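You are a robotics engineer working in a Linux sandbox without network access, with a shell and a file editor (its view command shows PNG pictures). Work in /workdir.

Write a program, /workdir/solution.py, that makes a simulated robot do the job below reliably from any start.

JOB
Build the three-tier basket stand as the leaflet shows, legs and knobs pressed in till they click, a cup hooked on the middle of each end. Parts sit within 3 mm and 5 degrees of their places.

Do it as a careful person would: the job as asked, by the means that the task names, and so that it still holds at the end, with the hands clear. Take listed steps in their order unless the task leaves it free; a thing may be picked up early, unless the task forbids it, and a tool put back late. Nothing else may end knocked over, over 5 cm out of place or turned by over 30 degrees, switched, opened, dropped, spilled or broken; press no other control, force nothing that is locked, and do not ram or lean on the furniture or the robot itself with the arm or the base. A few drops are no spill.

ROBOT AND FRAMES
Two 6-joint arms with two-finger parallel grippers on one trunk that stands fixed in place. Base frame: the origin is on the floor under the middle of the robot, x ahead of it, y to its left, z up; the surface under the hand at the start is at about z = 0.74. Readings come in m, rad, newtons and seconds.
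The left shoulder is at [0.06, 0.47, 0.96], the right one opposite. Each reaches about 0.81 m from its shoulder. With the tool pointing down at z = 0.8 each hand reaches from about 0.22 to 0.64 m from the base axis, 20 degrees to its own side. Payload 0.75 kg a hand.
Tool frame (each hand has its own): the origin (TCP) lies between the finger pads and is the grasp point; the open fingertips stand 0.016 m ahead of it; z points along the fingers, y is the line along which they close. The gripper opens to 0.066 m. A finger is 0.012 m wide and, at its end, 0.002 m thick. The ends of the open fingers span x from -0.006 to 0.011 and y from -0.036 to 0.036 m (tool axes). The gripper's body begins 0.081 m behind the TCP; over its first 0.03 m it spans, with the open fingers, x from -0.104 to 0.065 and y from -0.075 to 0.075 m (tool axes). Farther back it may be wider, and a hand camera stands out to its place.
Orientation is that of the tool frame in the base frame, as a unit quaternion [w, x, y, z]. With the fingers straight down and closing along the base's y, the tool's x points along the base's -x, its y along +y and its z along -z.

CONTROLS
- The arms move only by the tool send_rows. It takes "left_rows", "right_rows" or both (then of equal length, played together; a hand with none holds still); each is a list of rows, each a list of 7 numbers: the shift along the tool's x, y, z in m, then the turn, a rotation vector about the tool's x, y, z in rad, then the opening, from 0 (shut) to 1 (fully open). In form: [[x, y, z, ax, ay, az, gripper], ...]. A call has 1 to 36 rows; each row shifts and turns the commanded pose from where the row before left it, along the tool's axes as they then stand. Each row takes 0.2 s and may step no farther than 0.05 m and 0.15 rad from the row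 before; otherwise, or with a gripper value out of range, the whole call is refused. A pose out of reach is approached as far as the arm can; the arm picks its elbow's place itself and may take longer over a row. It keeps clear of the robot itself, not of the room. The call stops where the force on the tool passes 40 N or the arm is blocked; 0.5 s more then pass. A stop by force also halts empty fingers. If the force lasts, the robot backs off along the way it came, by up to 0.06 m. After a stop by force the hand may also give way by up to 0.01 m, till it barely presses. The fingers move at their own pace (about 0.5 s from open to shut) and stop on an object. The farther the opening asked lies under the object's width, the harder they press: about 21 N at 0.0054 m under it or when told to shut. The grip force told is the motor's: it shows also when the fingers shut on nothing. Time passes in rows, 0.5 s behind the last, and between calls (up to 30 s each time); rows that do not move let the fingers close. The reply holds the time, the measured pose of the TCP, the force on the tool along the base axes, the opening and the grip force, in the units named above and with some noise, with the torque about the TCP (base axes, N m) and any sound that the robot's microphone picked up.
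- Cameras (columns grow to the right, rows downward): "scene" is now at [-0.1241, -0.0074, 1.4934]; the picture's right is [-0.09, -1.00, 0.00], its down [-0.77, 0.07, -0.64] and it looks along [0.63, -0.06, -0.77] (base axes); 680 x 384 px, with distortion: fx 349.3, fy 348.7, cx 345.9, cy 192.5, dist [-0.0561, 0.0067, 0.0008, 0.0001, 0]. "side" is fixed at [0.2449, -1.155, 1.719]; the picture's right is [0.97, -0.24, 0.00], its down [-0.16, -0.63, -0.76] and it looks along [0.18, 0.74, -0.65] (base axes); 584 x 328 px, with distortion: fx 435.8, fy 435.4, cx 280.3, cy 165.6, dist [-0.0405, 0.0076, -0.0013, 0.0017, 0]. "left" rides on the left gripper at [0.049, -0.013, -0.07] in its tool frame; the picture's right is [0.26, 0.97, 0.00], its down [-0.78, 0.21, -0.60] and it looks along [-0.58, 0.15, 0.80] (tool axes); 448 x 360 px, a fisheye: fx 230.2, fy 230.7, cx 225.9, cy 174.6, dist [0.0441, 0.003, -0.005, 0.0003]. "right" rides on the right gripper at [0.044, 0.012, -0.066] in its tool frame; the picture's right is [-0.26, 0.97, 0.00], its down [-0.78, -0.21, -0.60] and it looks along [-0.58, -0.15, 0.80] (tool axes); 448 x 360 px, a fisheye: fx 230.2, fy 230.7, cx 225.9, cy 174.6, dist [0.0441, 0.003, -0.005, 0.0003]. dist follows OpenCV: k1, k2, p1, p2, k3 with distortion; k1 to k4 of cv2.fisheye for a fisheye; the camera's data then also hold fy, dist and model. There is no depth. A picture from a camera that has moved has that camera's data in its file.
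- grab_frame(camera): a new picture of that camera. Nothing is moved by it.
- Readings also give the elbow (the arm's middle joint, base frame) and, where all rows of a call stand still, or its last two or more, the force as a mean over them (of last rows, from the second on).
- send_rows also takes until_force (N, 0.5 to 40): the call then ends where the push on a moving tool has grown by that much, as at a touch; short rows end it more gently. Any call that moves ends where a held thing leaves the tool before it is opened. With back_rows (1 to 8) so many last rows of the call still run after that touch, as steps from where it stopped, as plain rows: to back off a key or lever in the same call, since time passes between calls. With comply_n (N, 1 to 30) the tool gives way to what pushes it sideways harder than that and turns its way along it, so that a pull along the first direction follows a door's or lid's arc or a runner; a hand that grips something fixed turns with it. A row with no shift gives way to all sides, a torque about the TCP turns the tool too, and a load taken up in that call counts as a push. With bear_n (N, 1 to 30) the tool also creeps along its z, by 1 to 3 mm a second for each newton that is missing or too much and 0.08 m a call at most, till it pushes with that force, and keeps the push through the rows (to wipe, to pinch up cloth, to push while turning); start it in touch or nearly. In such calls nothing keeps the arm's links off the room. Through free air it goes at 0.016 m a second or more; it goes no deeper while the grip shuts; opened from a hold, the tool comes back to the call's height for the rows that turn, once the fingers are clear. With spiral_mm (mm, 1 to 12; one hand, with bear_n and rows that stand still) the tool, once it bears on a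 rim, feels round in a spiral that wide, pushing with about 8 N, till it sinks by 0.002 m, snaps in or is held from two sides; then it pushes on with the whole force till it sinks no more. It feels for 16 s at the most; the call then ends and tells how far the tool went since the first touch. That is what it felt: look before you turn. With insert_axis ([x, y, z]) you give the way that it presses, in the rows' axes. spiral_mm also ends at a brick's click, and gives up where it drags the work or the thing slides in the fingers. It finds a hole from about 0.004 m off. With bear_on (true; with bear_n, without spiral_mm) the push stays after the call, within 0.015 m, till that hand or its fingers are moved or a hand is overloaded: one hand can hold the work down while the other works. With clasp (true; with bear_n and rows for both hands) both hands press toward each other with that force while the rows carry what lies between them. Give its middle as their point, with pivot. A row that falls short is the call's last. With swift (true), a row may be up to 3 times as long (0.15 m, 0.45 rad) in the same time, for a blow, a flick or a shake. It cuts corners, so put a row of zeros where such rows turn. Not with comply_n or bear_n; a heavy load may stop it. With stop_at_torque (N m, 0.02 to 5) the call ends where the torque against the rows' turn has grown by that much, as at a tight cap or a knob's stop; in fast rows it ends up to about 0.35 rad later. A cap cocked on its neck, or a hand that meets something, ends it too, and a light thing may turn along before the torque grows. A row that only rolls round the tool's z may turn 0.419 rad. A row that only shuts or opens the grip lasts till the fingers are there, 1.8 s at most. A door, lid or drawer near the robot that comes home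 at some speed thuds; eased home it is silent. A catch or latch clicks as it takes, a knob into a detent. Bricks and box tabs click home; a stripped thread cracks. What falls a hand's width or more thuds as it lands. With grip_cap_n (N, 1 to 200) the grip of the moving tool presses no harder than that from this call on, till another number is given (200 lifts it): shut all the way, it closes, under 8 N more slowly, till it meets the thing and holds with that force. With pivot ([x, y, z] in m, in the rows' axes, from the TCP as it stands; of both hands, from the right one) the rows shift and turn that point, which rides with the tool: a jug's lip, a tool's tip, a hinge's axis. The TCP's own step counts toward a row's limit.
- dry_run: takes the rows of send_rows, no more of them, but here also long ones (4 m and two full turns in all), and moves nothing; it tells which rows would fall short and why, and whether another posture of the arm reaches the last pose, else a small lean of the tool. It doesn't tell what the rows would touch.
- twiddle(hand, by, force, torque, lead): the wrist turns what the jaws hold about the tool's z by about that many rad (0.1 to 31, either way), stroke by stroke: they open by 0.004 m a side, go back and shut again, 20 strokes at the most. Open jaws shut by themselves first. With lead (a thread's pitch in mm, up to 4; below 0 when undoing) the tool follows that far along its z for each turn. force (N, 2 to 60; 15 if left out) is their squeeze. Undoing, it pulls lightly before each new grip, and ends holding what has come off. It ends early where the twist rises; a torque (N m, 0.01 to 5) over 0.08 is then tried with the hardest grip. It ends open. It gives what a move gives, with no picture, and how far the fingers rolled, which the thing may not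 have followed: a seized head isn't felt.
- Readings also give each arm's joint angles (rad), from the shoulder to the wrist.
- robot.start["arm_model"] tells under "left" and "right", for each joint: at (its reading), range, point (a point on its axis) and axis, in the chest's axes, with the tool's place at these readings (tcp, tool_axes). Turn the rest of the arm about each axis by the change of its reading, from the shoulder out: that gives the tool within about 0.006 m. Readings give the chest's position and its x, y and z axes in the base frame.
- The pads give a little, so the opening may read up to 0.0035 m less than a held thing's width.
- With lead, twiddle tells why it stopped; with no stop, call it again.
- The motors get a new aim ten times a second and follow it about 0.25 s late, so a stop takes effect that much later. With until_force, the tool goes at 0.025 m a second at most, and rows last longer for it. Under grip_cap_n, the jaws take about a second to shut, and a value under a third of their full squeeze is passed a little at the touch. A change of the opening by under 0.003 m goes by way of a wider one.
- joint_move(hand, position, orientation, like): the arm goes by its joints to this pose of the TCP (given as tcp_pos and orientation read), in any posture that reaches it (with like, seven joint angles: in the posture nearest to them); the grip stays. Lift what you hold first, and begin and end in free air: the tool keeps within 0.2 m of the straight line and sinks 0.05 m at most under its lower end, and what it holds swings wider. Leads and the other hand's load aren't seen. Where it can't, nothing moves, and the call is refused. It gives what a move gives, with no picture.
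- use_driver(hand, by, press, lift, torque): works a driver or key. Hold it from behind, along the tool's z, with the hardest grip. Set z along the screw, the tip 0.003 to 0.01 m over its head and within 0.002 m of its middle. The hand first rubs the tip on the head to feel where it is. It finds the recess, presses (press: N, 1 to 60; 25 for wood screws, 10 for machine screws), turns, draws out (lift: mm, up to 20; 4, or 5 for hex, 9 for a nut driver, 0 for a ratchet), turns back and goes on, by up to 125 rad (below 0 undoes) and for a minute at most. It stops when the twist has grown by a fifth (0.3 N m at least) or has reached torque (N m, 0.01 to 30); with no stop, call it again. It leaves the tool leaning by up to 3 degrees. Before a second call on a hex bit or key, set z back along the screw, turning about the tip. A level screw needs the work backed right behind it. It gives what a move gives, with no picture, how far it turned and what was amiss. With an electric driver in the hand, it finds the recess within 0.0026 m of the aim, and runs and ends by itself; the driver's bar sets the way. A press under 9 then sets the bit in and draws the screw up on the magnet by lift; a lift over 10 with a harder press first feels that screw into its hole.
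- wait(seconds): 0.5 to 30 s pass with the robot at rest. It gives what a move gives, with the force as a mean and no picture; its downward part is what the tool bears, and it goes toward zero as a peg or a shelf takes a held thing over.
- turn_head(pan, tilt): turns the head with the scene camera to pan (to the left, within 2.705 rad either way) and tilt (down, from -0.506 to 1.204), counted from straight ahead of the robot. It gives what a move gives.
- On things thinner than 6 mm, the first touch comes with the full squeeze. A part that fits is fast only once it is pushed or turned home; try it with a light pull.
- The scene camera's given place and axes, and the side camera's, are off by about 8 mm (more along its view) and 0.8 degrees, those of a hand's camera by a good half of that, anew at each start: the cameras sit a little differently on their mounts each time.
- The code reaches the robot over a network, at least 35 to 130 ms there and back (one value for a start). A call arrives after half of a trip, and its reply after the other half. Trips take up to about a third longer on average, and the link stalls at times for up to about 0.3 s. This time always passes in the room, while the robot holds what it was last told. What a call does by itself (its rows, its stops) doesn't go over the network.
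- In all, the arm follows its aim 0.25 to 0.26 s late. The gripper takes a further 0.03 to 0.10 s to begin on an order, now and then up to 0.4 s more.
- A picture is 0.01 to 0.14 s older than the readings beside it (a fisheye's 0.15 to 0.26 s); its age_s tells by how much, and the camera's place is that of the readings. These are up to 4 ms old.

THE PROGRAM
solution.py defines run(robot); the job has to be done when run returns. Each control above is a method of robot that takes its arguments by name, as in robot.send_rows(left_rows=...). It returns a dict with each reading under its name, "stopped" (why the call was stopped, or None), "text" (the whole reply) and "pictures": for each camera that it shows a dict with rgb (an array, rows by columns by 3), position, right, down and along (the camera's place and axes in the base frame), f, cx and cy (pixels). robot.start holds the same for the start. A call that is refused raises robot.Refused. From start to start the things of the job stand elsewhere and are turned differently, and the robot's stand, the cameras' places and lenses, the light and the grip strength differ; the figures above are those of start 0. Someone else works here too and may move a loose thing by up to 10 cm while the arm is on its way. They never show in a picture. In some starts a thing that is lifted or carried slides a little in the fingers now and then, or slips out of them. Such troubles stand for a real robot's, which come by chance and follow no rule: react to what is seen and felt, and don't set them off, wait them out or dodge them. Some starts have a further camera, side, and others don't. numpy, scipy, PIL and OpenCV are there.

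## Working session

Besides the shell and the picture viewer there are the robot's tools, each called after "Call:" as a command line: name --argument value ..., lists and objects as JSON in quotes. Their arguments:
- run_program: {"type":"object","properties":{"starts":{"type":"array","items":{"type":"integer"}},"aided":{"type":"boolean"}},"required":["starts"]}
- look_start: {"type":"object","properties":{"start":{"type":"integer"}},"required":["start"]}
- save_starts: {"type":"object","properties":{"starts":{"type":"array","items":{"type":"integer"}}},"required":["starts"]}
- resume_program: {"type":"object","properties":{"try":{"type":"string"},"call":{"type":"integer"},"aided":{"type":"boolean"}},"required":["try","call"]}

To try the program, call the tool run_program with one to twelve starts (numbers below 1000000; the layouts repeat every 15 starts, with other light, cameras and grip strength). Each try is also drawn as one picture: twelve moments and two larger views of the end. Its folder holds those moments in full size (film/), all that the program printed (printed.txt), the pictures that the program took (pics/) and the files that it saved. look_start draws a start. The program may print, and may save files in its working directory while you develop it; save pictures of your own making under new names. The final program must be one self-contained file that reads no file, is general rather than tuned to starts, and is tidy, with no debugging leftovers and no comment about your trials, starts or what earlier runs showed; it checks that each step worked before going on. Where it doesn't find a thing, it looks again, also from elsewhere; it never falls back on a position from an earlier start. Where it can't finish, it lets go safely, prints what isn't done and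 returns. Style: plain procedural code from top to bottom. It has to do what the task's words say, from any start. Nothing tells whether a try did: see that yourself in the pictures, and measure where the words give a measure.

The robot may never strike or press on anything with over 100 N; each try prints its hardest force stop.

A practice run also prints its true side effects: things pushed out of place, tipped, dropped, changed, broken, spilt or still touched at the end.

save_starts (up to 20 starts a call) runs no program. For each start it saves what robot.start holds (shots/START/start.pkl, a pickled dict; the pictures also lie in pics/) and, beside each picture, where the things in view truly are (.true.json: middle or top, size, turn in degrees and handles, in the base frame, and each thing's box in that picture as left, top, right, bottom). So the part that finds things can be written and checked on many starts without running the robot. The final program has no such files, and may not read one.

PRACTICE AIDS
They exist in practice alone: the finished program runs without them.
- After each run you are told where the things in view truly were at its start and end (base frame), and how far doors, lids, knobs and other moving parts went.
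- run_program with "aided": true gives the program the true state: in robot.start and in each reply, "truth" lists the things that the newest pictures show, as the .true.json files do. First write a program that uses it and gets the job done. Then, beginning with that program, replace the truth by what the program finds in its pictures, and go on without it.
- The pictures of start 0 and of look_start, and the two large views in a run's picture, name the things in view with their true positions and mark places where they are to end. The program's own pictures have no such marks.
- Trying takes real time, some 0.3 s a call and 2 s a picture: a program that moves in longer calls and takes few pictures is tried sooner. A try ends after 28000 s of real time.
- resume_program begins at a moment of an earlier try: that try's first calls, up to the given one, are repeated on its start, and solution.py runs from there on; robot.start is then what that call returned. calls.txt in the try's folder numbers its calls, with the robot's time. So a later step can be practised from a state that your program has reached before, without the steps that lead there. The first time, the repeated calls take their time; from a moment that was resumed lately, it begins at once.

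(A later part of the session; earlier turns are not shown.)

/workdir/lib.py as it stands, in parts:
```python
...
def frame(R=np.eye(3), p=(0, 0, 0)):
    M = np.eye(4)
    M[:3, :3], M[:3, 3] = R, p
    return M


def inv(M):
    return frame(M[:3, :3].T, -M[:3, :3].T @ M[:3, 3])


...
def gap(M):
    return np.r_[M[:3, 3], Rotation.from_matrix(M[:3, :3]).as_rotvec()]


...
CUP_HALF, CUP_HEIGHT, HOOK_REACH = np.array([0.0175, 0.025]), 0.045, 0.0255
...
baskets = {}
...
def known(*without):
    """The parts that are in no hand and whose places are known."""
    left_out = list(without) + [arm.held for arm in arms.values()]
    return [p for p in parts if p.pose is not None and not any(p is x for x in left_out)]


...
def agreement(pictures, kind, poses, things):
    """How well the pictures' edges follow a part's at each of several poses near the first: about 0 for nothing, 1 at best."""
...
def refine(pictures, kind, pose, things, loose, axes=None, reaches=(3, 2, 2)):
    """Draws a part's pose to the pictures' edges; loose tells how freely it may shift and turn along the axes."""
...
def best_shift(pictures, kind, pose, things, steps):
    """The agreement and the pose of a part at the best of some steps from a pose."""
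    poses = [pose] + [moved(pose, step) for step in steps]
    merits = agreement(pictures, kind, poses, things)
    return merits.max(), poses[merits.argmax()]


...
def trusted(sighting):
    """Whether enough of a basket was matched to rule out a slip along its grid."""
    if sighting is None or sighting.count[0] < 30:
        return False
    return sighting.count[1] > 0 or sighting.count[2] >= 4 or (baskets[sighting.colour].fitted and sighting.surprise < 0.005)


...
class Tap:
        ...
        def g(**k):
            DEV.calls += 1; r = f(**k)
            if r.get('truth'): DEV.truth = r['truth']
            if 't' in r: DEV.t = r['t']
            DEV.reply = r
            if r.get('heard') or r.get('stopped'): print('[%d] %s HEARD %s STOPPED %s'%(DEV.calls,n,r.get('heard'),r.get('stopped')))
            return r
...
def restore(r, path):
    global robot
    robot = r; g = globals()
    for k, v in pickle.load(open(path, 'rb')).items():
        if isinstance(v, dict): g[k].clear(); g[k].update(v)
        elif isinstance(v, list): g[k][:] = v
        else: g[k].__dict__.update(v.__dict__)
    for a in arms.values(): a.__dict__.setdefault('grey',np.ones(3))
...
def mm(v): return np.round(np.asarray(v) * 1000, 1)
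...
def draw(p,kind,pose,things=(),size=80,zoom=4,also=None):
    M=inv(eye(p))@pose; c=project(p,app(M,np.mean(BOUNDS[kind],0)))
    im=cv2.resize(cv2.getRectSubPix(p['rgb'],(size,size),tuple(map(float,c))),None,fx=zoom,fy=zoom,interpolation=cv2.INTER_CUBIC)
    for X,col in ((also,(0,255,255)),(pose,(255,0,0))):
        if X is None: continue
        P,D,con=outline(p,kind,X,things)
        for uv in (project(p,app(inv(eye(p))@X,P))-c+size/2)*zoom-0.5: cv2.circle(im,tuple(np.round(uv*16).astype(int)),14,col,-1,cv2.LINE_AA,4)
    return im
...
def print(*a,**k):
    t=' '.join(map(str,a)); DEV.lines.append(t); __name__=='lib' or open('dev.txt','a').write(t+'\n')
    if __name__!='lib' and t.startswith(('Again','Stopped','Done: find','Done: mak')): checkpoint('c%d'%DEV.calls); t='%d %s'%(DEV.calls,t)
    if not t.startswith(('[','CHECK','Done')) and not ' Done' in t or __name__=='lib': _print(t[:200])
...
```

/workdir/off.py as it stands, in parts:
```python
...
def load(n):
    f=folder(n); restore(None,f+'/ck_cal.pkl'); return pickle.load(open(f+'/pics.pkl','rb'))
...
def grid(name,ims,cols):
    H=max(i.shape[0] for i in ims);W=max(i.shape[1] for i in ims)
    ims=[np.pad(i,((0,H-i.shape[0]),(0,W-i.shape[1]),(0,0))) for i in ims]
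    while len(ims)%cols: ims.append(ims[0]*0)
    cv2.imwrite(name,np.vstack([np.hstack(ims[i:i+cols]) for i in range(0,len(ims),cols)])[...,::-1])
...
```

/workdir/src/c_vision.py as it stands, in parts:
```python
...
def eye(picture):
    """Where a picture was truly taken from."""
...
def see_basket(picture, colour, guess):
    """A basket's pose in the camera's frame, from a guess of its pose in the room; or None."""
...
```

Call:
run_program --starts '[51,52,53,54,55,56,57,58,59,60,61,62]' --aided false

```text
start 51: the program ran to its end; ended at 1163 s after 658 calls; force stops 0; side effects: none; picture: runs/050_start51/film.png
truly, at the start (base frame, m): yellow tier basket middle [0.346, 0.241, 0.766], turned -168.0 degrees; green tier basket middle [0.297, -0.367, 0.766], turned 90.0 degrees; hook-on cup middle [0.5, -0.429, 0.771], turned -22.0 degrees; hook-on cup middle [0.643, 0.283, 0.762], turned 125.0 degrees; push-in leg middle [0.515, 0.085, 0.793], turned -90.0 degrees; push-in leg middle [0.515, 0.132, 0.793], turned -90.0 degrees; push-in leg middle [0.515, 0.179, 0.793], turned -90.0 degrees; push-in leg middle [0.515, 0.226, 0.793], turned -90.0 degrees; push-in leg middle [0.515, -0.205, 0.793], turned -90.0 degrees; push-in leg middle [0.515, -0.252, 0.793], turned -90.0 degrees; push-in leg middle [0.515, -0.299, 0.793], turned -90.0 degrees; push-in leg middle [0.515, -0.346, 0.793], turned -90.0 degrees; corner knob middle [0.399, 0.068, 0.764], turned 28.0 degrees; corner knob middle [0.467, -0.276, 0.764], turned -53.0 degrees; corner knob middle [0.559, 0.119, 0.764], turned -99.0 degrees; corner knob middle [0.401, -0.375, 0.764], turned 115.0 degrees
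truly, at the end (base frame, m): yellow tier basket middle [0.453, -0.059, 0.862], turned 90.0 degrees; green tier basket middle [0.453, -0.06, 0.957], turned -90.0 degrees; hook-on cup middle [0.452, -0.175, 0.955], turned -90.0 degrees; hook-on cup middle [0.454, 0.055, 0.955], turned 90.0 degrees; push-in leg middle [0.515, 0.031, 0.815], turned -52.0 degrees; push-in leg middle [0.394, 0.032, 0.815], turned -61.0 degrees; push-in leg middle [0.394, 0.032, 0.91], turned -111.0 degrees; push-in leg middle [0.515, 0.031, 0.91], turned -64.0 degrees; push-in leg middle [0.513, -0.15, 0.815], turned -3.0 degrees; push-in leg middle [0.392, -0.149, 0.815], turned -122.0 degrees; push-in leg middle [0.392, -0.149, 0.91], turned -21.0 degrees; push-in leg middle [0.513, -0.15, 0.91], turned -148.0 degrees; corner knob middle [0.394, 0.031, 0.978], turned 8.0 degrees; corner knob middle [0.513, -0.151, 0.978], turned -115.0 degrees; corner knob middle [0.515, 0.03, 0.978], turned -51.0 degrees; corner knob middle [0.392, -0.15, 0.978], turned -156.0 degrees
596 Again, since the cup doesn't hang on the basket.
657 Stopped, since a cup isn't to be found. Not done: the second cup.
end call 658 t 1163.2 cpu 148 MB 302

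start 52: the program ran to its end; ended at 1022 s after 608 calls; force stops 0; side effects: none; picture: runs/050_start52/film.png
truly, at the start (base frame, m): yellow tier basket middle [0.403, 0.351, 0.766], turned -103.0 degrees; green tier basket middle [0.41, -0.265, 0.766], turned -90.0 degrees; hook-on cup middle [0.476, -0.464, 0.762], turned -29.0 degrees; hook-on cup middle [0.545, 0.353, 0.771], turned -71.0 degrees; push-in leg middle [0.565, 0.135, 0.793], turned -90.0 degrees; push-in leg middle [0.565, 0.182, 0.793], turned -90.0 degrees; push-in leg middle [0.565, 0.229, 0.793], turned -90.0 degrees; push-in leg middle [0.565, 0.276, 0.793], turned -90.0 degrees; push-in leg middle [0.565, -0.155, 0.793], turned -90.0 degrees; push-in leg middle [0.565, -0.202, 0.793], turned -90.0 degrees; push-in leg middle [0.565, -0.249, 0.793], turned -90.0 degrees; push-in leg middle [0.565, -0.296, 0.793], turned -90.0 degrees; corner knob middle [0.365, 0.194, 0.764], turned 115.0 degrees; corner knob middle [0.315, 0.072, 0.764], turned -18.0 degrees; corner knob middle [0.399, 0.063, 0.764], turned -30.0 degrees; corner knob middle [0.397, 0.105, 0.764], turned -169.0 degrees
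truly, at the end (base frame, m): yellow tier basket middle [0.506, -0.009, 0.862], turned 89.0 degrees; green tier basket middle [0.506, -0.009, 0.957], turned 89.0 degrees; hook-on cup middle [0.504, -0.124, 0.955], turned -91.0 degrees; hook-on cup middle [0.508, 0.106, 0.955], turned 89.0 degrees; push-in leg middle [0.568, 0.08, 0.815], turned -162.0 degrees; push-in leg middle [0.447, 0.082, 0.815], turned -71.0 degrees; push-in leg middle [0.568, 0.08, 0.91], turned -161.0 degrees; push-in leg middle [0.447, 0.083, 0.91], turned -122.0 degrees; push-in leg middle [0.444, -0.099, 0.815], turned -90.0 degrees; push-in leg middle [0.565, -0.101, 0.815], turned -121.0 degrees; push-in leg middle [0.444, -0.098, 0.91], turned -71.0 degrees; push-in leg middle [0.565, -0.101, 0.91], turned -111.0 degrees; corner knob middle [0.447, 0.083, 0.978], turned -97.0 degrees; corner knob middle [0.444, -0.098, 0.978], turned 11.0 degrees; corner knob middle [0.565, -0.1, 0.978], turned -22.0 degrees; corner knob middle [0.568, 0.081, 0.978], turned 170.0 degrees
end call 608 t 1021.8 cpu 84 MB 301

start 53: the program ran to its end; ended at 992 s after 601 calls; force stops 0; side effects: none; picture: runs/050_start53/film.png
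truly, at the start (base frame, m): yellow tier basket middle [0.366, 0.145, 0.766], turned -172.0 degrees; green tier basket middle [0.332, -0.436, 0.766], turned 95.0 degrees; hook-on cup middle [0.544, -0.534, 0.771], turned -113.0 degrees; hook-on cup middle [0.376, 0.295, 0.762], turned 26.0 degrees; push-in leg middle [0.515, -0.015, 0.793], turned -90.0 degrees; push-in leg middle [0.515, 0.032, 0.793], turned -90.0 degrees; push-in leg middle [0.515, 0.079, 0.793], turned -90.0 degrees; push-in leg middle [0.515, 0.126, 0.793], turned -90.0 degrees; push-in leg middle [0.515, -0.305, 0.793], turned -90.0 degrees; push-in leg middle [0.515, -0.352, 0.793], turned -90.0 degrees; push-in leg middle [0.515, -0.399, 0.793], turned -90.0 degrees; push-in leg middle [0.515, -0.446, 0.793], turned -90.0 degrees; corner knob middle [0.472, 0.005, 0.764], turned -109.0 degrees; corner knob middle [0.33, -0.254, 0.764], turned 85.0 degrees; corner knob middle [0.278, -0.162, 0.764], turned 61.0 degrees; corner knob middle [0.353, -0.11, 0.764], turned 56.0 degrees
truly, at the end (base frame, m): yellow tier basket middle [0.449, -0.158, 0.862], turned 90.0 degrees; green tier basket middle [0.449, -0.157, 0.957], turned -90.0 degrees; hook-on cup middle [0.449, -0.272, 0.955], turned -90.0 degrees; hook-on cup middle [0.45, -0.042, 0.955], turned 90.0 degrees; push-in leg middle [0.509, -0.067, 0.815], turned -101.0 degrees; push-in leg middle [0.388, -0.067, 0.815], turned -70.0 degrees; push-in leg middle [0.509, -0.067, 0.91], turned -149.0 degrees; push-in leg middle [0.388, -0.067, 0.91], turned -92.0 degrees; push-in leg middle [0.509, -0.248, 0.815], turned -9.0 degrees; push-in leg middle [0.388, -0.248, 0.815], turned -130.0 degrees; push-in leg middle [0.388,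 -0.248, 0.91], turned -59.0 degrees; push-in leg middle [0.509, -0.248, 0.91], turned -150.0 degrees; corner knob middle [0.509, -0.067, 0.978], turned -69.0 degrees; corner knob middle [0.509, -0.248, 0.978], turned 115.0 degrees; corner knob middle [0.388, -0.248, 0.978], turned 91.0 degrees; corner knob middle [0.388, -0.067, 0.978], turned 128.0 degrees
223 Again, since the yellow basket missed a leg.
end call 601 t 991.6 cpu 81 MB 301

start 54: the program ran to its end; ended at 1004 s after 602 calls; force stops 0; side effects: none; picture: runs/050_start54/film.png
truly, at the start (base frame, m): yellow tier basket middle [0.469, 0.213, 0.766], turned 104.0 degrees; green tier basket middle [0.449, -0.404, 0.766], turned -124.0 degrees; hook-on cup middle [0.639, -0.572, 0.765], turned 105.0 degrees; hook-on cup middle [0.483, 0.038, 0.771], turned 110.0 degrees; push-in leg middle [0.615, -0.015, 0.793], turned -90.0 degrees; push-in leg middle [0.615, 0.032, 0.793], turned -90.0 degrees; push-in leg middle [0.615, 0.079, 0.793], turned -90.0 degrees; push-in leg middle [0.615, 0.126, 0.793], turned -90.0 degrees; push-in leg middle [0.615, -0.305, 0.793], turned -90.0 degrees; push-in leg middle [0.615, -0.352, 0.793], turned -90.0 degrees; push-in leg middle [0.615, -0.399, 0.793], turned -90.0 degrees; push-in leg middle [0.615, -0.446, 0.793], turned -90.0 degrees; corner knob middle [0.448, -0.156, 0.764], turned 0.0 degrees; corner knob middle [0.369, -0.01, 0.764], turned 167.0 degrees; corner knob middle [0.35, 0.056, 0.755], turned 147.0 degrees; corner knob middle [0.454, -0.064, 0.764], turned -144.0 degrees
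truly, at the end (base frame, m): yellow tier basket middle [0.553, -0.156, 0.862], turned 90.0 degrees; green tier basket middle [0.554, -0.156, 0.957], turned -90.0 degrees; hook-on cup middle [0.555, -0.271, 0.955], turned -90.0 degrees; hook-on cup middle [0.553, -0.041, 0.955], turned 90.0 degrees; push-in leg middle [0.613, -0.066, 0.815], turned -70.0 degrees; push-in leg middle [0.492, -0.066, 0.815], turned -110.0 degrees; push-in leg middle [0.492, -0.066, 0.91], turned -103.0 degrees; push-in leg middle [0.613, -0.065, 0.91], turned -46.0 degrees; push-in leg middle [0.493, -0.247, 0.815], turned -69.0 degrees; push-in leg middle [0.614, -0.247, 0.815], turned -151.0 degrees; push-in leg middle [0.615, -0.246, 0.91], turned 25.0 degrees; push-in leg middle [0.494, -0.247, 0.91], turned -60.0 degrees; corner knob middle [0.494, -0.247, 0.978], turned -12.0 degrees; corner knob middle [0.613, -0.065, 0.978], turned -168.0 degrees; corner knob middle [0.492, -0.066, 0.978], turned 128.0 degrees; corner knob middle [0.615, -0.246, 0.978], turned -114.0 degrees
286 Again, since the left hand finds no free way.
end call 602 t 1003.8 cpu 83 MB 302

start 55: the program ran to its end; ended at 1036 s after 631 calls; force stops 0; side effects: none; picture: runs/050_start55/film.png
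truly, at the start (base frame, m): yellow tier basket middle [0.356, 0.213, 0.766], turned -97.0 degrees; green tier basket middle [0.401, -0.415, 0.766], turned 7.0 degrees; hook-on cup middle [0.709, -0.418, 0.762], turned 124.0 degrees; hook-on cup middle [0.524, 0.237, 0.771], turned -65.0 degrees; push-in leg middle [0.565, 0.035, 0.793], turned -90.0 degrees; push-in leg middle [0.565, 0.082, 0.793], turned -90.0 degrees; push-in leg middle [0.565, 0.129, 0.793], turned -90.0 degrees; push-in leg middle [0.565, 0.176, 0.793], turned -90.0 degrees; push-in leg middle [0.565, -0.255, 0.793], turned -90.0 degrees; push-in leg middle [0.565, -0.302, 0.793], turned -90.0 degrees; push-in leg middle [0.565, -0.349, 0.793], turned -90.0 degrees; push-in leg middle [0.565, -0.396, 0.793], turned -90.0 degrees; corner knob middle [0.464, -0.25, 0.764], turned 123.0 degrees; corner knob middle [0.375, 0.068, 0.764], turned -136.0 degrees; corner knob middle [0.304, -0.036, 0.755], turned -62.0 degrees; corner knob middle [0.443, 0.081, 0.764], turned -171.0 degrees
truly, at the end (base frame, m): yellow tier basket middle [0.501, -0.107, 0.862], turned 89.0 degrees; green tier basket middle [0.501, -0.108, 0.957], turned 89.0 degrees; hook-on cup middle [0.5, -0.223, 0.955], turned -91.0 degrees; hook-on cup middle [0.502, 0.007, 0.955], turned 89.0 degrees; push-in leg middle [0.562, -0.017, 0.815], turned -119.0 degrees; push-in leg middle [0.441, -0.016, 0.815], turned -81.0 degrees; push-in leg middle [0.562, -0.018, 0.91], turned -149.0 degrees; push-in leg middle [0.441, -0.016, 0.91], turned -97.0 degrees; push-in leg middle [0.56, -0.198, 0.815], turned -10.0 degrees; push-in leg middle [0.439, -0.197, 0.815], turned -121.0 degrees; push-in leg middle [0.439, -0.197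, 0.91], turned -40.0 degrees; push-in leg middle [0.56, -0.199, 0.91], turned -118.0 degrees; corner knob middle [0.561, -0.199, 0.978], turned 44.0 degrees; corner knob middle [0.442, -0.017, 0.978], turned -117.0 degrees; corner knob middle [0.44, -0.198, 0.978], turned -82.0 degrees; corner knob middle [0.563, -0.018, 0.978], turned -101.0 degrees
end call 631 t 1036.1 cpu 85 MB 300

start 56: the program ran to its end; ended at 932 s after 570 calls; force stops 0; side effects: none; picture: runs/050_start56/film.png
truly, at the start (base frame, m): yellow tier basket middle [0.41, 0.145, 0.766], turned -90.0 degrees; green tier basket middle [0.403, -0.34, 0.766], turned 97.0 degrees; hook-on cup middle [0.542, -0.474, 0.771], turned 38.0 degrees; hook-on cup middle [0.524, 0.29, 0.768], turned -17.0 degrees; push-in leg middle [0.565, 0.035, 0.793], turned -90.0 degrees; push-in leg middle [0.565, 0.082, 0.793], turned -90.0 degrees; push-in leg middle [0.565, 0.129, 0.793], turned -90.0 degrees; push-in leg middle [0.565, 0.176, 0.793], turned -90.0 degrees; push-in leg middle [0.565, -0.255, 0.793], turned -90.0 degrees; push-in leg middle [0.565, -0.302, 0.793], turned -90.0 degrees; push-in leg middle [0.565, -0.349, 0.793], turned -90.0 degrees; push-in leg middle [0.565, -0.396, 0.793], turned -90.0 degrees; corner knob middle [0.287, 0.069, 0.755], turned 91.0 degrees; corner knob middle [0.526, -0.326, 0.764], turned -80.0 degrees; corner knob middle [0.301, 0.102, 0.755], turned 169.0 degrees; corner knob middle [0.317, -0.156, 0.764], turned -178.0 degrees
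truly, at the end (base frame, m): yellow tier basket middle [0.503, -0.11, 0.862], turned -90.0 degrees; green tier basket middle [0.503, -0.11, 0.957], turned -90.0 degrees; hook-on cup middle [0.504, -0.224, 0.955], turned -90.0 degrees; hook-on cup middle [0.503, 0.005, 0.955], turned 90.0 degrees; push-in leg middle [0.564, -0.02, 0.815], turned -121.0 degrees; push-in leg middle [0.443, -0.02, 0.815], turned -60.0 degrees; push-in leg middle [0.443, -0.019, 0.91], turned -110.0 degrees; push-in leg middle [0.564, -0.019, 0.91], turned -50.0 degrees; push-in leg middle [0.564, -0.201, 0.815], turned -14.0 degrees; push-in leg middle [0.443, -0.201, 0.815], turned -121.0 degrees; push-in leg middle [0.443, -0.2, 0.91], turned -40.0 degrees; push-in leg middle [0.564, -0.2, 0.91], turned -132.0 degrees; corner knob middle [0.443, -0.019, 0.978], turned 60.0 degrees; corner knob middle [0.564, -0.2, 0.978], turned -49.0 degrees; corner knob middle [0.564, -0.019, 0.978], turned -71.0 degrees; corner knob middle [0.443, -0.2, 0.978], turned -58.0 degrees
end call 570 t 931.5 cpu 86 MB 302

start 57: the program ran to its end; ended at 994 s after 605 calls; force stops 0; side effects: none; picture: runs/050_start57/film.png
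truly, at the start (base frame, m): yellow tier basket middle [0.408, 0.111, 0.766], turned -170.0 degrees; green tier basket middle [0.434, -0.406, 0.766], turned 82.0 degrees; hook-on cup middle [0.583, -0.502, 0.769], turned -85.0 degrees; hook-on cup middle [0.594, 0.251, 0.771], turned -140.0 degrees; push-in leg middle [0.565, 0.035, 0.793], turned -90.0 degrees; push-in leg middle [0.565, 0.082, 0.793], turned -90.0 degrees; push-in leg middle [0.565, 0.129, 0.793], turned -90.0 degrees; push-in leg middle [0.565, 0.176, 0.793], turned -90.0 degrees; push-in leg middle [0.565, -0.255, 0.793], turned -90.0 degrees; push-in leg middle [0.565, -0.302, 0.793], turned -90.0 degrees; push-in leg middle [0.565, -0.349, 0.793], turned -90.0 degrees; push-in leg middle [0.565, -0.396, 0.793], turned -90.0 degrees; corner knob middle [0.397, -0.185, 0.764], turned -163.0 degrees; corner knob middle [0.39, -0.266, 0.764], turned 129.0 degrees; corner knob middle [0.444, -0.246, 0.764], turned -91.0 degrees; corner knob middle [0.392, -0.099, 0.764], turned 98.0 degrees
truly, at the end (base frame, m): yellow tier basket middle [0.492, -0.098, 0.862], turned -96.0 degrees; green tier basket middle [0.492, -0.097, 0.957], turned -96.0 degrees; hook-on cup middle [0.481, -0.212, 0.955], turned -96.0 degrees; hook-on cup middle [0.504, 0.017, 0.955], turned 84.0 degrees; push-in leg middle [0.561, -0.014, 0.815], turned -118.0 degrees; push-in leg middle [0.441, -0.002, 0.815], turned -76.0 degrees; push-in leg middle [0.562, -0.014, 0.91], turned -145.0 degrees; push-in leg middle [0.441, -0.001, 0.91], turned -81.0 degrees; push-in leg middle [0.543, -0.194, 0.815], turned -16.0 degrees; push-in leg middle [0.422, -0.182, 0.815], turned -116.0 degrees; push-in leg middle [0.422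, -0.181, 0.91], turned -36.0 degrees; push-in leg middle [0.543, -0.194, 0.91], turned -124.0 degrees; corner knob middle [0.562, -0.014, 0.978], turned -149.0 degrees; corner knob middle [0.423, -0.181, 0.978], turned -28.0 degrees; corner knob middle [0.543, -0.194, 0.978], turned -166.0 degrees; corner knob middle [0.441, -0.001, 0.978], turned 173.0 degrees
411 Again, since the knob missed its hole.
436 Again, since the knob missed its hole.
end call 605 t 993.6 cpu 84 MB 301

start 58: the program ran to its end; ended at 1005 s after 595 calls; force stops 0; side effects: none; picture: runs/050_start58/film.png
truly, at the start (base frame, m): yellow tier basket middle [0.35, 0.224, 0.766], turned 77.0 degrees; green tier basket middle [0.367, -0.376, 0.766], turned 88.0 degrees; hook-on cup middle [0.58, -0.388, 0.768], turned 71.0 degrees; hook-on cup middle [0.334, 0.051, 0.771], turned 79.0 degrees; push-in leg middle [0.515, 0.085, 0.793], turned -90.0 degrees; push-in leg middle [0.515, 0.132, 0.793], turned -90.0 degrees; push-in leg middle [0.515, 0.179, 0.793], turned -90.0 degrees; push-in leg middle [0.515, 0.226, 0.793], turned -90.0 degrees; push-in leg middle [0.515, -0.205, 0.793], turned -90.0 degrees; push-in leg middle [0.515, -0.252, 0.793], turned -90.0 degrees; push-in leg middle [0.515, -0.299, 0.793], turned -90.0 degrees; push-in leg middle [0.515, -0.346, 0.793], turned -90.0 degrees; corner knob middle [0.351, -0.04, 0.764], turned 127.0 degrees; corner knob middle [0.246, -0.226, 0.755], turned 84.0 degrees; corner knob middle [0.25, -0.267, 0.755], turned 85.0 degrees; corner knob middle [0.27, -0.182, 0.764], turned -80.0 degrees
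truly, at the end (base frame, m): yellow tier basket middle [0.446, -0.063, 0.862], turned -87.0 degrees; green tier basket middle [0.446, -0.062, 0.957], turned -87.0 degrees; hook-on cup middle [0.451, -0.177, 0.955], turned -87.0 degrees; hook-on cup middle [0.441, 0.052, 0.955], turned 93.0 degrees; push-in leg middle [0.503, 0.03, 0.815], turned -57.0 degrees; push-in leg middle [0.382, 0.025, 0.815], turned -57.0 degrees; push-in leg middle [0.382, 0.025, 0.91], turned -118.0 degrees; push-in leg middle [0.503, 0.03, 0.91], turned -57.0 degrees; push-in leg middle [0.51, -0.151, 0.815], turned 3.0 degrees; push-in leg middle [0.39, -0.156, 0.815], turned -127.0 degrees; push-in leg middle [0.511, -0.15, 0.91], turned 22.0 degrees; push-in leg middle [0.39, -0.156, 0.91], turned -17.0 degrees; corner knob middle [0.503, 0.031, 0.978], turned 110.0 degrees; corner knob middle [0.39, -0.155, 0.978], turned 47.0 degrees; corner knob middle [0.511, -0.15, 0.978], turned -33.0 degrees; corner knob middle [0.382, 0.025, 0.978], turned -136.0 degrees
end call 595 t 1004.8 cpu 83 MB 301

start 59: the program ran to its end; ended at 1039 s after 637 calls; force stops 0; side effects: none; picture: runs/050_start59/film.png
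truly, at the start (base frame, m): yellow tier basket middle [0.423, 0.171, 0.766], turned -104.0 degrees; green tier basket middle [0.429, -0.396, 0.766], turned 105.0 degrees; hook-on cup middle [0.66, -0.56, 0.762], turned 134.0 degrees; hook-on cup middle [0.596, 0.289, 0.768], turned 150.0 degrees; push-in leg middle [0.565, 0.035, 0.793], turned -90.0 degrees; push-in leg middle [0.565, 0.082, 0.793], turned -90.0 degrees; push-in leg middle [0.565, 0.129, 0.793], turned -90.0 degrees; push-in leg middle [0.565, 0.176, 0.793], turned -90.0 degrees; push-in leg middle [0.565, -0.255, 0.793], turned -90.0 degrees; push-in leg middle [0.565, -0.302, 0.793], turned -90.0 degrees; push-in leg middle [0.565, -0.349, 0.793], turned -90.0 degrees; push-in leg middle [0.565, -0.396, 0.793], turned -90.0 degrees; corner knob middle [0.599, -0.129, 0.764], turned 146.0 degrees; corner knob middle [0.312, -0.233, 0.764], turned -170.0 degrees; corner knob middle [0.358, 0.023, 0.764], turned 45.0 degrees; corner knob middle [0.293, -0.337, 0.755], turned -116.0 degrees
truly, at the end (base frame, m): yellow tier basket middle [0.509, -0.108, 0.862], turned -88.0 degrees; green tier basket middle [0.509, -0.108, 0.957], turned -88.0 degrees; hook-on cup middle [0.513, -0.223, 0.955], turned -88.0 degrees; hook-on cup middle [0.506, 0.007, 0.955], turned 92.0 degrees; push-in leg middle [0.566, -0.016, 0.815], turned -117.0 degrees; push-in leg middle [0.445, -0.019, 0.815], turned -79.0 degrees; push-in leg middle [0.445, -0.019, 0.91], turned -106.0 degrees; push-in leg middle [0.566, -0.015, 0.91], turned -58.0 degrees; push-in leg middle [0.451, -0.2, 0.815], turned -108.0 degrees; push-in leg middle [0.572, -0.197, 0.815], turned -108.0 degrees; push-in leg middle [0.572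, -0.196, 0.91], turned 12.0 degrees; push-in leg middle [0.451, -0.2, 0.91], turned -51.0 degrees; corner knob middle [0.572, -0.196, 0.978], turned 179.0 degrees; corner knob middle [0.445, -0.019, 0.978], turned 111.0 degrees; corner knob middle [0.566, -0.015, 0.978], turned -2.0 degrees; corner knob middle [0.451, -0.2, 0.978], turned 96.0 degrees
282 Again, since the leg missed its hole.
end call 637 t 1038.9 cpu 89 MB 300

start 60: the program ran to its end; ended at 1112 s after 665 calls; force stops 0; side effects: none; picture: runs/050_start60/film.png
truly, at the start (base frame, m): yellow tier basket middle [0.403, 0.241, 0.766], turned -47.0 degrees; green tier basket middle [0.41, -0.365, 0.766], turned -90.0 degrees; hook-on cup middle [0.509, -0.568, 0.762], turned -168.0 degrees; hook-on cup middle [0.662, 0.276, 0.762], turned -15.0 degrees; push-in leg middle [0.565, 0.035, 0.793], turned -90.0 degrees; push-in leg middle [0.565, 0.082, 0.793], turned -90.0 degrees; push-in leg middle [0.565, 0.129, 0.793], turned -90.0 degrees; push-in leg middle [0.565, 0.176, 0.793], turned -90.0 degrees; push-in leg middle [0.565, -0.255, 0.793], turned -90.0 degrees; push-in leg middle [0.565, -0.302, 0.793], turned -90.0 degrees; push-in leg middle [0.565, -0.349, 0.793], turned -90.0 degrees; push-in leg middle [0.565, -0.396, 0.793], turned -90.0 degrees; corner knob middle [0.597, -0.101, 0.764], turned -158.0 degrees; corner knob middle [0.311, -0.243, 0.764], turned -24.0 degrees; corner knob middle [0.448, 0.022, 0.764], turned -152.0 degrees; corner knob middle [0.401, -0.062, 0.764], turned 9.0 degrees
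truly, at the end (base frame, m): yellow tier basket middle [0.501, -0.106, 0.862], turned -87.0 degrees; green tier basket middle [0.502, -0.106, 0.957], turned 93.0 degrees; hook-on cup middle [0.508, -0.221, 0.955], turned -87.0 degrees; hook-on cup middle [0.495, 0.009, 0.955], turned 93.0 degrees; push-in leg middle [0.557, -0.013, 0.815], turned -117.0 degrees; push-in leg middle [0.436, -0.019, 0.815], turned -77.0 degrees; push-in leg middle [0.436, -0.019, 0.91], turned -98.0 degrees; push-in leg middle [0.557, -0.012, 0.91], turned -47.0 degrees; push-in leg middle [0.446, -0.2, 0.815], turned -97.0 degrees; push-in leg middle [0.567, -0.193, 0.815], turned -107.0 degrees; push-in leg middle [0.567, -0.193, 0.91], turned 23.0 degrees; push-in leg middle [0.446, -0.2, 0.91], turned -28.0 degrees; corner knob middle [0.436, -0.019, 0.978], turned -135.0 degrees; corner knob middle [0.446, -0.2, 0.978], turned 180.0 degrees; corner knob middle [0.557, -0.012, 0.978], turned -102.0 degrees; corner knob middle [0.567, -0.193, 0.978], turned 22.0 degrees
437 Again, since the knob has come loose.
end call 665 t 1112.1 cpu 87 MB 300

start 61: the program ran to its end; ended at 962 s after 566 calls; force stops 0; side effects: none; picture: runs/050_start61/film.png
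truly, at the start (base frame, m): yellow tier basket middle [0.41, 0.145, 0.766], turned -90.0 degrees; green tier basket middle [0.392, -0.332, 0.766], turned 12.0 degrees; hook-on cup middle [0.557, -0.58, 0.762], turned -173.0 degrees; hook-on cup middle [0.548, 0.298, 0.767], turned -43.0 degrees; push-in leg middle [0.565, 0.035, 0.793], turned -90.0 degrees; push-in leg middle [0.565, 0.082, 0.793], turned -90.0 degrees; push-in leg middle [0.565, 0.129, 0.793], turned -90.0 degrees; push-in leg middle [0.565, 0.176, 0.793], turned -90.0 degrees; push-in leg middle [0.565, -0.255, 0.793], turned -90.0 degrees; push-in leg middle [0.565, -0.302, 0.793], turned -90.0 degrees; push-in leg middle [0.565, -0.349, 0.793], turned -90.0 degrees; push-in leg middle [0.565, -0.396, 0.793], turned -90.0 degrees; corner knob middle [0.35, -0.105, 0.764], turned 98.0 degrees; corner knob middle [0.303, 0.129, 0.755], turned 156.0 degrees; corner knob middle [0.294, -0.065, 0.755], turned 50.0 degrees; corner knob middle [0.378, -0.142, 0.764], turned 16.0 degrees
truly, at the end (base frame, m): yellow tier basket middle [0.504, -0.107, 0.862], turned -91.0 degrees; green tier basket middle [0.504, -0.107, 0.957], turned -91.0 degrees; hook-on cup middle [0.502, -0.222, 0.955], turned -91.0 degrees; hook-on cup middle [0.505, 0.008, 0.955], turned 89.0 degrees; push-in leg middle [0.565, -0.018, 0.815], turned -119.0 degrees; push-in leg middle [0.444, -0.016, 0.815], turned -81.0 degrees; push-in leg middle [0.565, -0.017, 0.91], turned -150.0 degrees; push-in leg middle [0.444, -0.016, 0.91], turned -90.0 degrees; push-in leg middle [0.563, -0.198, 0.815], turned -10.0 degrees; push-in leg middle [0.442, -0.197, 0.815], turned -120.0 degrees; push-in leg middle [0.442, -0.197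, 0.91], turned -40.0 degrees; push-in leg middle [0.563, -0.198, 0.91], turned -120.0 degrees; corner knob middle [0.442, -0.196, 0.978], turned -13.0 degrees; corner knob middle [0.565, -0.017, 0.978], turned -85.0 degrees; corner knob middle [0.444, -0.015, 0.978], turned 120.0 degrees; corner knob middle [0.563, -0.198, 0.978], turned 46.0 degrees
end call 566 t 962.4 cpu 83 MB 301

start 62: the program ran to its end; ended at 946 s after 574 calls; force stops 0; side effects: none; picture: runs/050_start62/film.png
truly, at the start (base frame, m): yellow tier basket middle [0.373, 0.116, 0.766], turned 88.0 degrees; green tier basket middle [0.391, -0.454, 0.766], turned -175.0 degrees; hook-on cup middle [0.366, -0.257, 0.771], turned -36.0 degrees; hook-on cup middle [0.522, 0.359, 0.762], turned 54.0 degrees; push-in leg middle [0.565, 0.035, 0.793], turned -90.0 degrees; push-in leg middle [0.565, 0.082, 0.793], turned -90.0 degrees; push-in leg middle [0.565, 0.129, 0.793], turned -90.0 degrees; push-in leg middle [0.565, 0.176, 0.793], turned -90.0 degrees; push-in leg middle [0.565, -0.255, 0.793], turned -90.0 degrees; push-in leg middle [0.565, -0.302, 0.793], turned -90.0 degrees; push-in leg middle [0.565, -0.349, 0.793], turned -90.0 degrees; push-in leg middle [0.565, -0.396, 0.793], turned -90.0 degrees; corner knob middle [0.304, -0.229, 0.755], turned 17.0 degrees; corner knob middle [0.604, -0.243, 0.764], turned 10.0 degrees; corner knob middle [0.389, -0.163, 0.764], turned -36.0 degrees; corner knob middle [0.481, 0.044, 0.764], turned -155.0 degrees
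truly, at the end (base frame, m): yellow tier basket middle [0.503, -0.112, 0.862], turned 87.0 degrees; green tier basket middle [0.503, -0.112, 0.957], turned -93.0 degrees; hook-on cup middle [0.498, -0.227, 0.955], turned -93.0 degrees; hook-on cup middle [0.509, 0.003, 0.955], turned 87.0 degrees; push-in leg middle [0.568, -0.024, 0.815], turned -123.0 degrees; push-in leg middle [0.447, -0.019, 0.815], turned -123.0 degrees; push-in leg middle [0.568, -0.024, 0.91], turned -152.0 degrees; push-in leg middle [0.447, -0.019, 0.91], turned -99.0 degrees; push-in leg middle [0.56, -0.205, 0.815], turned -16.0 degrees; push-in leg middle [0.439, -0.2, 0.815], turned -123.0 degrees; push-in leg middle [0.439, -0.199, 0.91], turned -41.0 degrees; push-in leg middle [0.56, -0.205, 0.91], turned -122.0 degrees; corner knob middle [0.439, -0.199, 0.978], turned -5.0 degrees; corner knob middle [0.559, -0.205, 0.978], turned -75.0 degrees; corner knob middle [0.447, -0.019, 0.978], turned 31.0 degrees; corner knob middle [0.568, -0.024, 0.978], turned -107.0 degrees
end call 574 t 946.3 cpu 83 MB 301
```

```bash
cd /workdir; grep -h "hung" runs/050_start*/dev.txt | awk '{print $3,$4}' | sort -k2 | tr '\n' ';'; echo; sed -n '/^\[58[0-9]\]/,$p' runs/050_start51/dev.txt | grep -v "lineup\|advance" | cut -c1-170 | head -30; grep -B14 -A3 "pop" runs/050_start60/dev.txt | cut -c1-110; grep -B6 "no free way" runs/050_start54/dev.txt | cut -c1-130
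```

```text
2 0.38;2 0.74;2 0.77;2 0.77;2 0.77;2 0.77;2 0.78;2 0.79;2 0.79;2 0.80;2 0.80;2 0.80;2 0.81;2 0.81;2 0.82;2 0.82;2 0.82;2 0.82;2 0.83;2 0.83;2 0.83;2 0.83;2 0.84;2 0.84;2 0.84;2 0.84;2 0.84;2 0.84;2 0.85;2 0.85;2 0.86;2 0.87;
[582] enter [ 0.3  0.5 20.6] F[-5.1  5.5 -1.5] set()
[586] enter [1.2 0.3 6.9] F[1.2 0.9 1.5] set()
[589] enter [0.4 0.3 2.5] F[ 2.5 -1.5  5. ] set()
[596] hung 2 0.38 [-0.6 -0.2  1.3  0.9 -3.3 -0.5]
Again, since the cup doesn't hang on the basket.
CHECKPOINT c596 call 596 t 1032.8 cpu 119
[604] found cup 0.38[451.   6. 941.]/13 0.20[509. -58. 942.]/13
[630] found cup 0.29[489.  -4. 962.]/92 0.12[445. -48. 957.]/76 0.04x[476.  17. 939.]/2
[657] found cup 0.13x[460.  11. 964.]/89 0.11[461.  21. 941.]/1
Stopped, since a cup isn't to be found. Not done: the second cup.
CHECKPOINT c657 call 657 t 1149.2 cpu 148
end call 658 t 1163.2 cpu 148 MB 302
[420] lineup [-0.1  1.   2. ] F[ 7. -0.  0.]
[421] advance [ 0.3 -0.1 -0.5] F[ 2. -0.  1.]
[422] advance [ 0.1 -0.2 -0.3] F[-2. -1.  0.]
[423] advance [ 0.4 -0.3  1.6] F[ 0. -0.  1.]
[424] advance [-0.2  0.   1.1] F[1. 0. 1.]
[425] advance [-0.1  0.4  0.3] F[ 2. -0.  3.]
[425] enter [0.2 0.4 2.3] F[ 1.1 -1.7  2.7] set()
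[426] press [-0.1  1.  -1.4] F[ 0.3 -0.1  4. ] set()
[427] press [ 0.2  1.6 -1.6] F[0.7 2.  6.6] set()
[428] press [ 0.3  1.8 -1.8] F[ 1.6 -1.6 10.3] set()
[432] regrip 0.0182
[433] press [ 0.  -0.1 -1. ] F[ 3.5 -2.5  5.7] set()
[434] send_rows HEARD snap STOPPED None
[434] press [ 0.1 -0.  -1.4] F[ 3.1 -1.6  8.6] {'snap'}
[435] send_rows HEARD pop STOPPED None
Again, since the knob has come loose.
CHECKPOINT c437 call 437 t 736.9 cpu 69
[437] plan knob at [555.7 -18.2 962. ] left cost 1.18 tilt 0.9
[278] advance [-0.3 -0.4 -0.3] F[-4. -1.  2.]
[279] advance [-0.1 -0.2  0.4] F[-5. -1.  2.]
[280] advance [-0.4 -0.4 -0.5] F[-5. -0.  2.]
[281] advance [0.3 0.4 0.1] F[-6. -2.  1.]
[282] grip 14.5 [-0.6 -1.4  1.8]
[284] load leg 0.51 [-0.8  1.4 -2.3  0.7 -0.2 -1.6]
Again, since the left hand finds no free way.
```

```bash
cd /workdir; cat src/f_small.py
```

```text
# ---------------------------------------------------------------- seeing small parts

def lathe(*profile):
    a = np.arange(24) * np.pi / 12
    return np.vstack([np.c_[r * np.cos(a), r * np.sin(a), np.full(24, z)] for r, z in profile])


def rounded_box(half, radius, *heights):
    return np.array([[x * (half[0] - radius + radius * np.cos(a)), y * (half[1] - radius + radius * np.sin(a)), z]
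                     for x in (-1, 1) for y in (-1, 1) for a in np.linspace(0, np.pi / 2, 4) for z in heights])


def solid(*clouds, hollow=None):
    """A shape made of convex pieces: their planes, and points on its edges with direction, length and both faces' normals."""
    planes, samples = [], []
    for cloud in clouds + (() if hollow is None else (hollow,)):
        hull = ConvexHull(cloud)
        if cloud is not hollow:
            planes.append(np.unique(hull.equations.round(6), axis=0))
        for f, g in ((f, g) for f, near in enumerate(hull.neighbors) for g in near if f < g):
            a, b = cloud[np.intersect1d(hull.simplices[f], hull.simplices[g])]
            normals = hull.equations[[f, g], :3]
            if cloud is hollow:
                if min(a[2], b[2]) < cloud[:, 2].max() - 1e-6:
                    continue
                normals = [EZ, -EZ] if normals[0] @ normals[1] < 0.9999 else [EZ, EZ]
            if normals[0] @ normals[1] < 0.9999:
                count = int(np.ceil(np.linalg.norm(b - a) / 0.003))
                samples += [[a + (b - a) * (k + 0.5) / count, (b - a) / count, *normals] for k in range(count)]
    return SimpleNamespace(planes=planes, samples=np.array(samples))


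SHAPES = {
    "leg": solid(lathe((0.003, 0), (0.0055, 0.0025), (0.0055, 0.012)), lathe((0.01, 0.012), (0.01, 0.014)),
                 lathe((0.008, 0.014), (0.008, 0.072)), lathe((0.0055, 0.072), (0.0055, 0.0835), (0.003, 0.086))),
    "knob": solid(lathe((0.0033, 0), (0.0056, 0.0025), (0.0056, 0.012)),
                  lathe((0.0097, 0.012), (0.0098, 0.024), (0.0076, 0.0285), (0.0045, 0.03))),
    "holder": solid(lathe((0.012, 0), (0.012, 0.013)), hollow=lathe((0.006, 0), (0.006, 0.013))),
    "cup": solid(rounded_box(CUP_HALF, 0.005, 0, 0.0428), box_corners([0.0155, -0.014, 0.0428], [HOOK_REACH, 0.014, CUP_HEIGHT]),
                 box_corners([0.0235, -0.014, 0.03], [HOOK_REACH, 0.014, 0.0428]), hollow=rounded_box(CUP_HALF - 0.002, 0.003, 0, 0.0428)),
    "basket": solid(box_corners([*-HALF, 0], [*HALF, GRID_HEIGHT]),
                    *[box_corners([*(s * corner * HALF), 0], [*(s * HALF - 0.003 * s * (corner > 0)), RIM])
                      for s in (-1, 1) for corner in (np.array([1, -1]), np.array([-1, 1]))]),
}


def behind(planes, origin, P, slack=0.0003):
    """Whether a convex piece lies between the origin and each point."""
    start = (planes[:, :3] @ origin + planes[:, 3] + slack)[:, None]
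    rise = planes[:, :3] @ (P - origin).T
    t = -start / np.where(np.abs(rise) < 1e-12, 1e-12, rise)
    return np.where(rise < 0, t, 0).max(0, initial=0) < np.where(rise >= 0, t, 1).min(0, initial=1)


def in_sight(picture, P, things):
    """Whether points are in a picture, and hidden neither by the fingers nor by the things."""
    E = eye(picture)
    seen = in_picture(picture, app(inv(E), P))
    screens = [(thing.pose, SHAPES[thing.kind].planes) for thing in things if thing.pose is not None]
    if "hand" in picture:
        screens.append((E @ inv(arms[picture["hand"]].mount), [finger(picture["opening"], s) for s in (-1, 1)]))
    for M, pieces in screens:
        for planes in pieces:
            seen[seen] = ~behind(planes, app(inv(M), E[:3, 3]), app(inv(M), P[seen]))
    return seen


def outline(picture, kind, pose, things):
    """The visible points of a part's edges in its own frame, their steps along the edge, and which lie on its contour."""
    P, D, N1, N2 = np.moveaxis(SHAPES[kind].samples, 1, 0)
    camera = app(inv(pose), eye(picture)[:3, 3])
    a, b = ((camera - P) * N1).sum(1) > 0, ((camera - P) * N2).sum(1) > 0
    seen = (a != b) | (a & b & ((N1 * N2).sum(1) < 0.5))
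    for planes in SHAPES[kind].planes:
        seen[seen] = ~behind(planes, camera, P[seen] + 0.0004 * unit(N1 + N2)[seen], slack=0)
    between = [t for t in things if t.pose is not None and np.linalg.norm(t.pose[:3, 3] - pose[:3, 3]) < 0.25]
    seen[seen] = in_sight(picture, app(pose, P[seen]), between)
    return P[seen], D[seen], (a != b)[seen]


def edge_fields(picture):
    """Adds to a picture its colour gradient's tensor, and the same as a direction with a strength up to one."""
    if "tensor" not in picture:
        image = cv2.GaussianBlur(np.log(picture["rgb"] + np.float32(25)), (0, 0), 0.8)
        tint = image - image.mean(2, keepdims=True)
        gx, gy = (cv2.Sobel(image + tint, cv2.CV_32F, *d, scale=0.125) for d in ((1, 0), (0, 1)))
        xx, yy, xy = (gx * gx).sum(2), (gy * gy).sum(2), (gx * gy).sum(2)
        picture["tensor"] = np.dstack([xx - yy, 2 * xy])
        picture["grain"] = picture["tensor"] / (xx + yy + 0.03 ** 2)[..., None]
    return picture


def doubled(n):
    return np.stack([n[..., 0] ** 2 - n[..., 1] ** 2, 2 * n[..., 0] * n[..., 1]], -1)


def agreement(pictures, kind, poses, things):
    """How well the pictures' edges follow a part's at each of several poses near the first: about 0 for nothing, 1 at best."""
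    total, length = np.zeros(len(poses)), 0.02
    for picture in pictures:
        P, D, contour = outline(picture, kind, poses[0], things)
        if len(P):
            M = inv(eye(picture)) @ np.array(poses)
            n = edge_normals(picture, M[0], P, D)[1]
            weights = np.linalg.norm(np.cross(D, unit(inv(M[0])[:3, 3] - P)), axis=1) * np.where(contour, 1, 0.5)
            uv = project(picture, P @ M[:, :3, :3].transpose(0, 2, 1) + M[:, None, :3, 3])
            total += (pixels(edge_fields(picture)["grain"], uv) * doubled(n)).sum(2) @ weights
            length += weights.sum()
    return total / length


def nearest_edges(picture, uv, n, reach):
    """How far along n an edge lies from each pixel, and how clear it is."""
    s = np.arange(-reach - 0.5, reach + 0.6, 0.5)
    A = (pixels(edge_fields(picture)["tensor"], uv[:, None] + s[:, None] * n[:, None]) * doubled(n)[:, None]).sum(2)
    A = np.sqrt(np.maximum(A, 0))
    clear = A[:, 1:-1] / (A[:, 1:-1] + 0.03) * ((A[:, 1:-1] > A[:, :-2]) & (A[:, 1:-1] >= A[:, 2:]))
    m, i = np.arange(len(uv)), (clear / (1 + 0.5 * (s[1:-1] / reach) ** 2)).argmax(1) + 1
    return s[i] + 0.5 * parabola_top(A[m, i - 1], A[m, i], A[m, i + 1]), clear[m, i - 1]


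def refine(pictures, kind, pose, things, loose, axes=None, reaches=(3, 2, 2)):
    """Draws a part's pose to the pictures' edges; loose tells how freely it may shift and turn along the axes."""
    axes = frame(p=app(pose, np.mean(BOUNDS[kind], 0))) if axes is None else axes
    x, base = np.zeros(6), inv(axes) @ pose
    for reach in reaches:
        matches = []
        for picture in pictures:
            P, D, contour = outline(picture, kind, axes @ shift(x) @ base, things)
            if len(P):
                M = inv(eye(picture)) @ axes
                uv, n = edge_normals(picture, M @ shift(x) @ base, P, D)
                off, clear = nearest_edges(picture, uv, n, reach)
                scale = clear * np.sqrt(np.linalg.norm(D, axis=1) / 0.003) * np.where(contour, 1, 0.7) / (0.35 * reach)
                matches.append((picture, M, app(base, P), uv + n * off[:, None], n * scale[:, None]))
        if matches:
            x = fit(lambda x: np.concatenate([((project(picture, app(M @ shift(x), P)) - edge) * n).sum(1)
                                              for picture, M, P, edge, n in matches]), x, loose, rounds=2, soft=1.2)[0]
    return axes @ shift(x) @ base
```

```bash
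cd /workdir; cat > t8.py <<'EOF'
from off import *
restore(None,'runs/050_start51/ck_c596.pkl'); pics=pickle.load(open('runs/050_start51/pics.pkl','rb'))
P=[p for p in pics if 590<=p['call']<=604]; g=baskets['green']; cup=[p for p in parts if p.pose is None][0]
print([(p['call'],p['hand']) for p in P], mm(cup.last[:3,3]))
ims=[draw(p,'cup',cup.last,known(),size=130,zoom=2.5) for p in P[:6]]
grid('tmp/a.png',ims,3)
EOF
python3 t8.py
```

```text
[(594, 'left'), (596, 'left'), (598, 'left'), (600, 'left'), (602, 'left'), (604, 'left')] [458.9  54.8 930.6]
```

View /workdir/tmp/a.png

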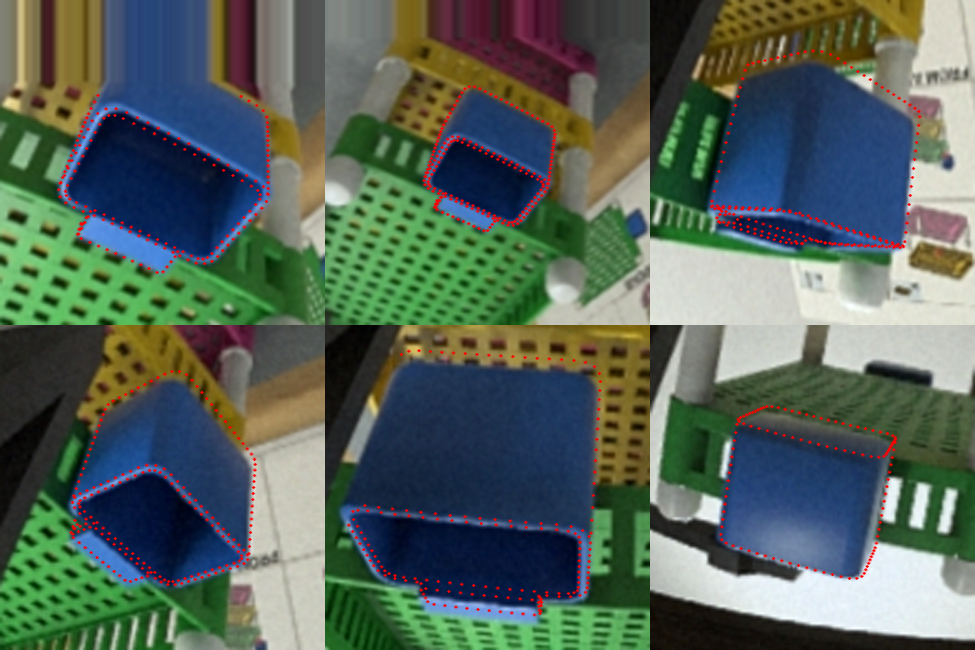

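```bash
cd /workdir; cat >> t8.py <<'EOF'
np.set_printoptions(precision=2)
for p in P:
    s=see_basket(p,'green',g.pose)
    if s is None: print(None); continue
    q=dict(p,eye=g.pose@inv(s.pose)); place=cup.last
    sc,pose=best_shift([q],'cup',place,known(),np.outer(np.arange(-20,21)*.001,place[:3,1]))
    pose=refine([q],'cup',pose,known(),[0.0005, 0.003, 0.001, 0.002, 0.005, 0.002], place @ frame(p=[HOOK_REACH, 0, CUP_HEIGHT]))
    print(p['call'],s.count,trusted(s),mm(gap(inv(g.pose)@eye(p)@s.pose)),'sd',mm(np.sqrt(np.diag(s.cov))),'%.2f %.2f'%(sc,agreement([q],'cup',[pose],known())[0]),mm(gap(inv(place)@pose))[:3])
EOF
python3 t8.py; sed -n '/^def see_basket/,$p' src/c_vision.py
```

```text
[(594, 'left'), (596, 'left'), (598, 'left'), (600, 'left'), (602, 'left'), (604, 'left')] [458.9  54.8 930.6]
594 [85, 0, 2] True [-0.1 -0.  -0.1  2.5  4.6 -0.4] sd [0.3 0.1 0.2 2.  1.8 1.3] 0.80 0.80 [-0.5 -0.1  1.3]
596 [84, 1, 0] True [ 24.9 -13.3  -0.3  -3.5   1.1   3.1] sd [0.5 0.1 0.4 2.7 2.5 1.6] 0.29 0.28 [ -0.3 -16.5  -0.8]
None
600 [22, 0, 10] False [-2.1  0.1  0.4  1.4  3.  -0.9] sd [0.7 0.5 0.5 4.3 4.1 3.5] 0.76 0.76 [0.  0.5 0.4]
None
None
def see_basket(picture, colour, guess):
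    """A basket's pose in the camera's frame, from a guess of its pose in the room; or None."""
    image = paint(picture, colour)
    M = lock_on(picture, image, inv(eye(picture)) @ guess)
    if M is None:
        return None
    for reach in (5, 3):
        P, uv, kind = basket_marks(picture, image, M, reach)
        if len(P) < 10:
            return None
        M, cov, good = pose_from_marks(picture, M, P, uv, np.array([0.35, 0.3, 0.8])[kind, None])
    count = [int((good & (kind == k)).sum()) for k in range(3)]
    return SimpleNamespace(picture=picture, colour=colour, pose=M, cov=cov, count=count, surprise=apart(eye(picture) @ M, guess))
```

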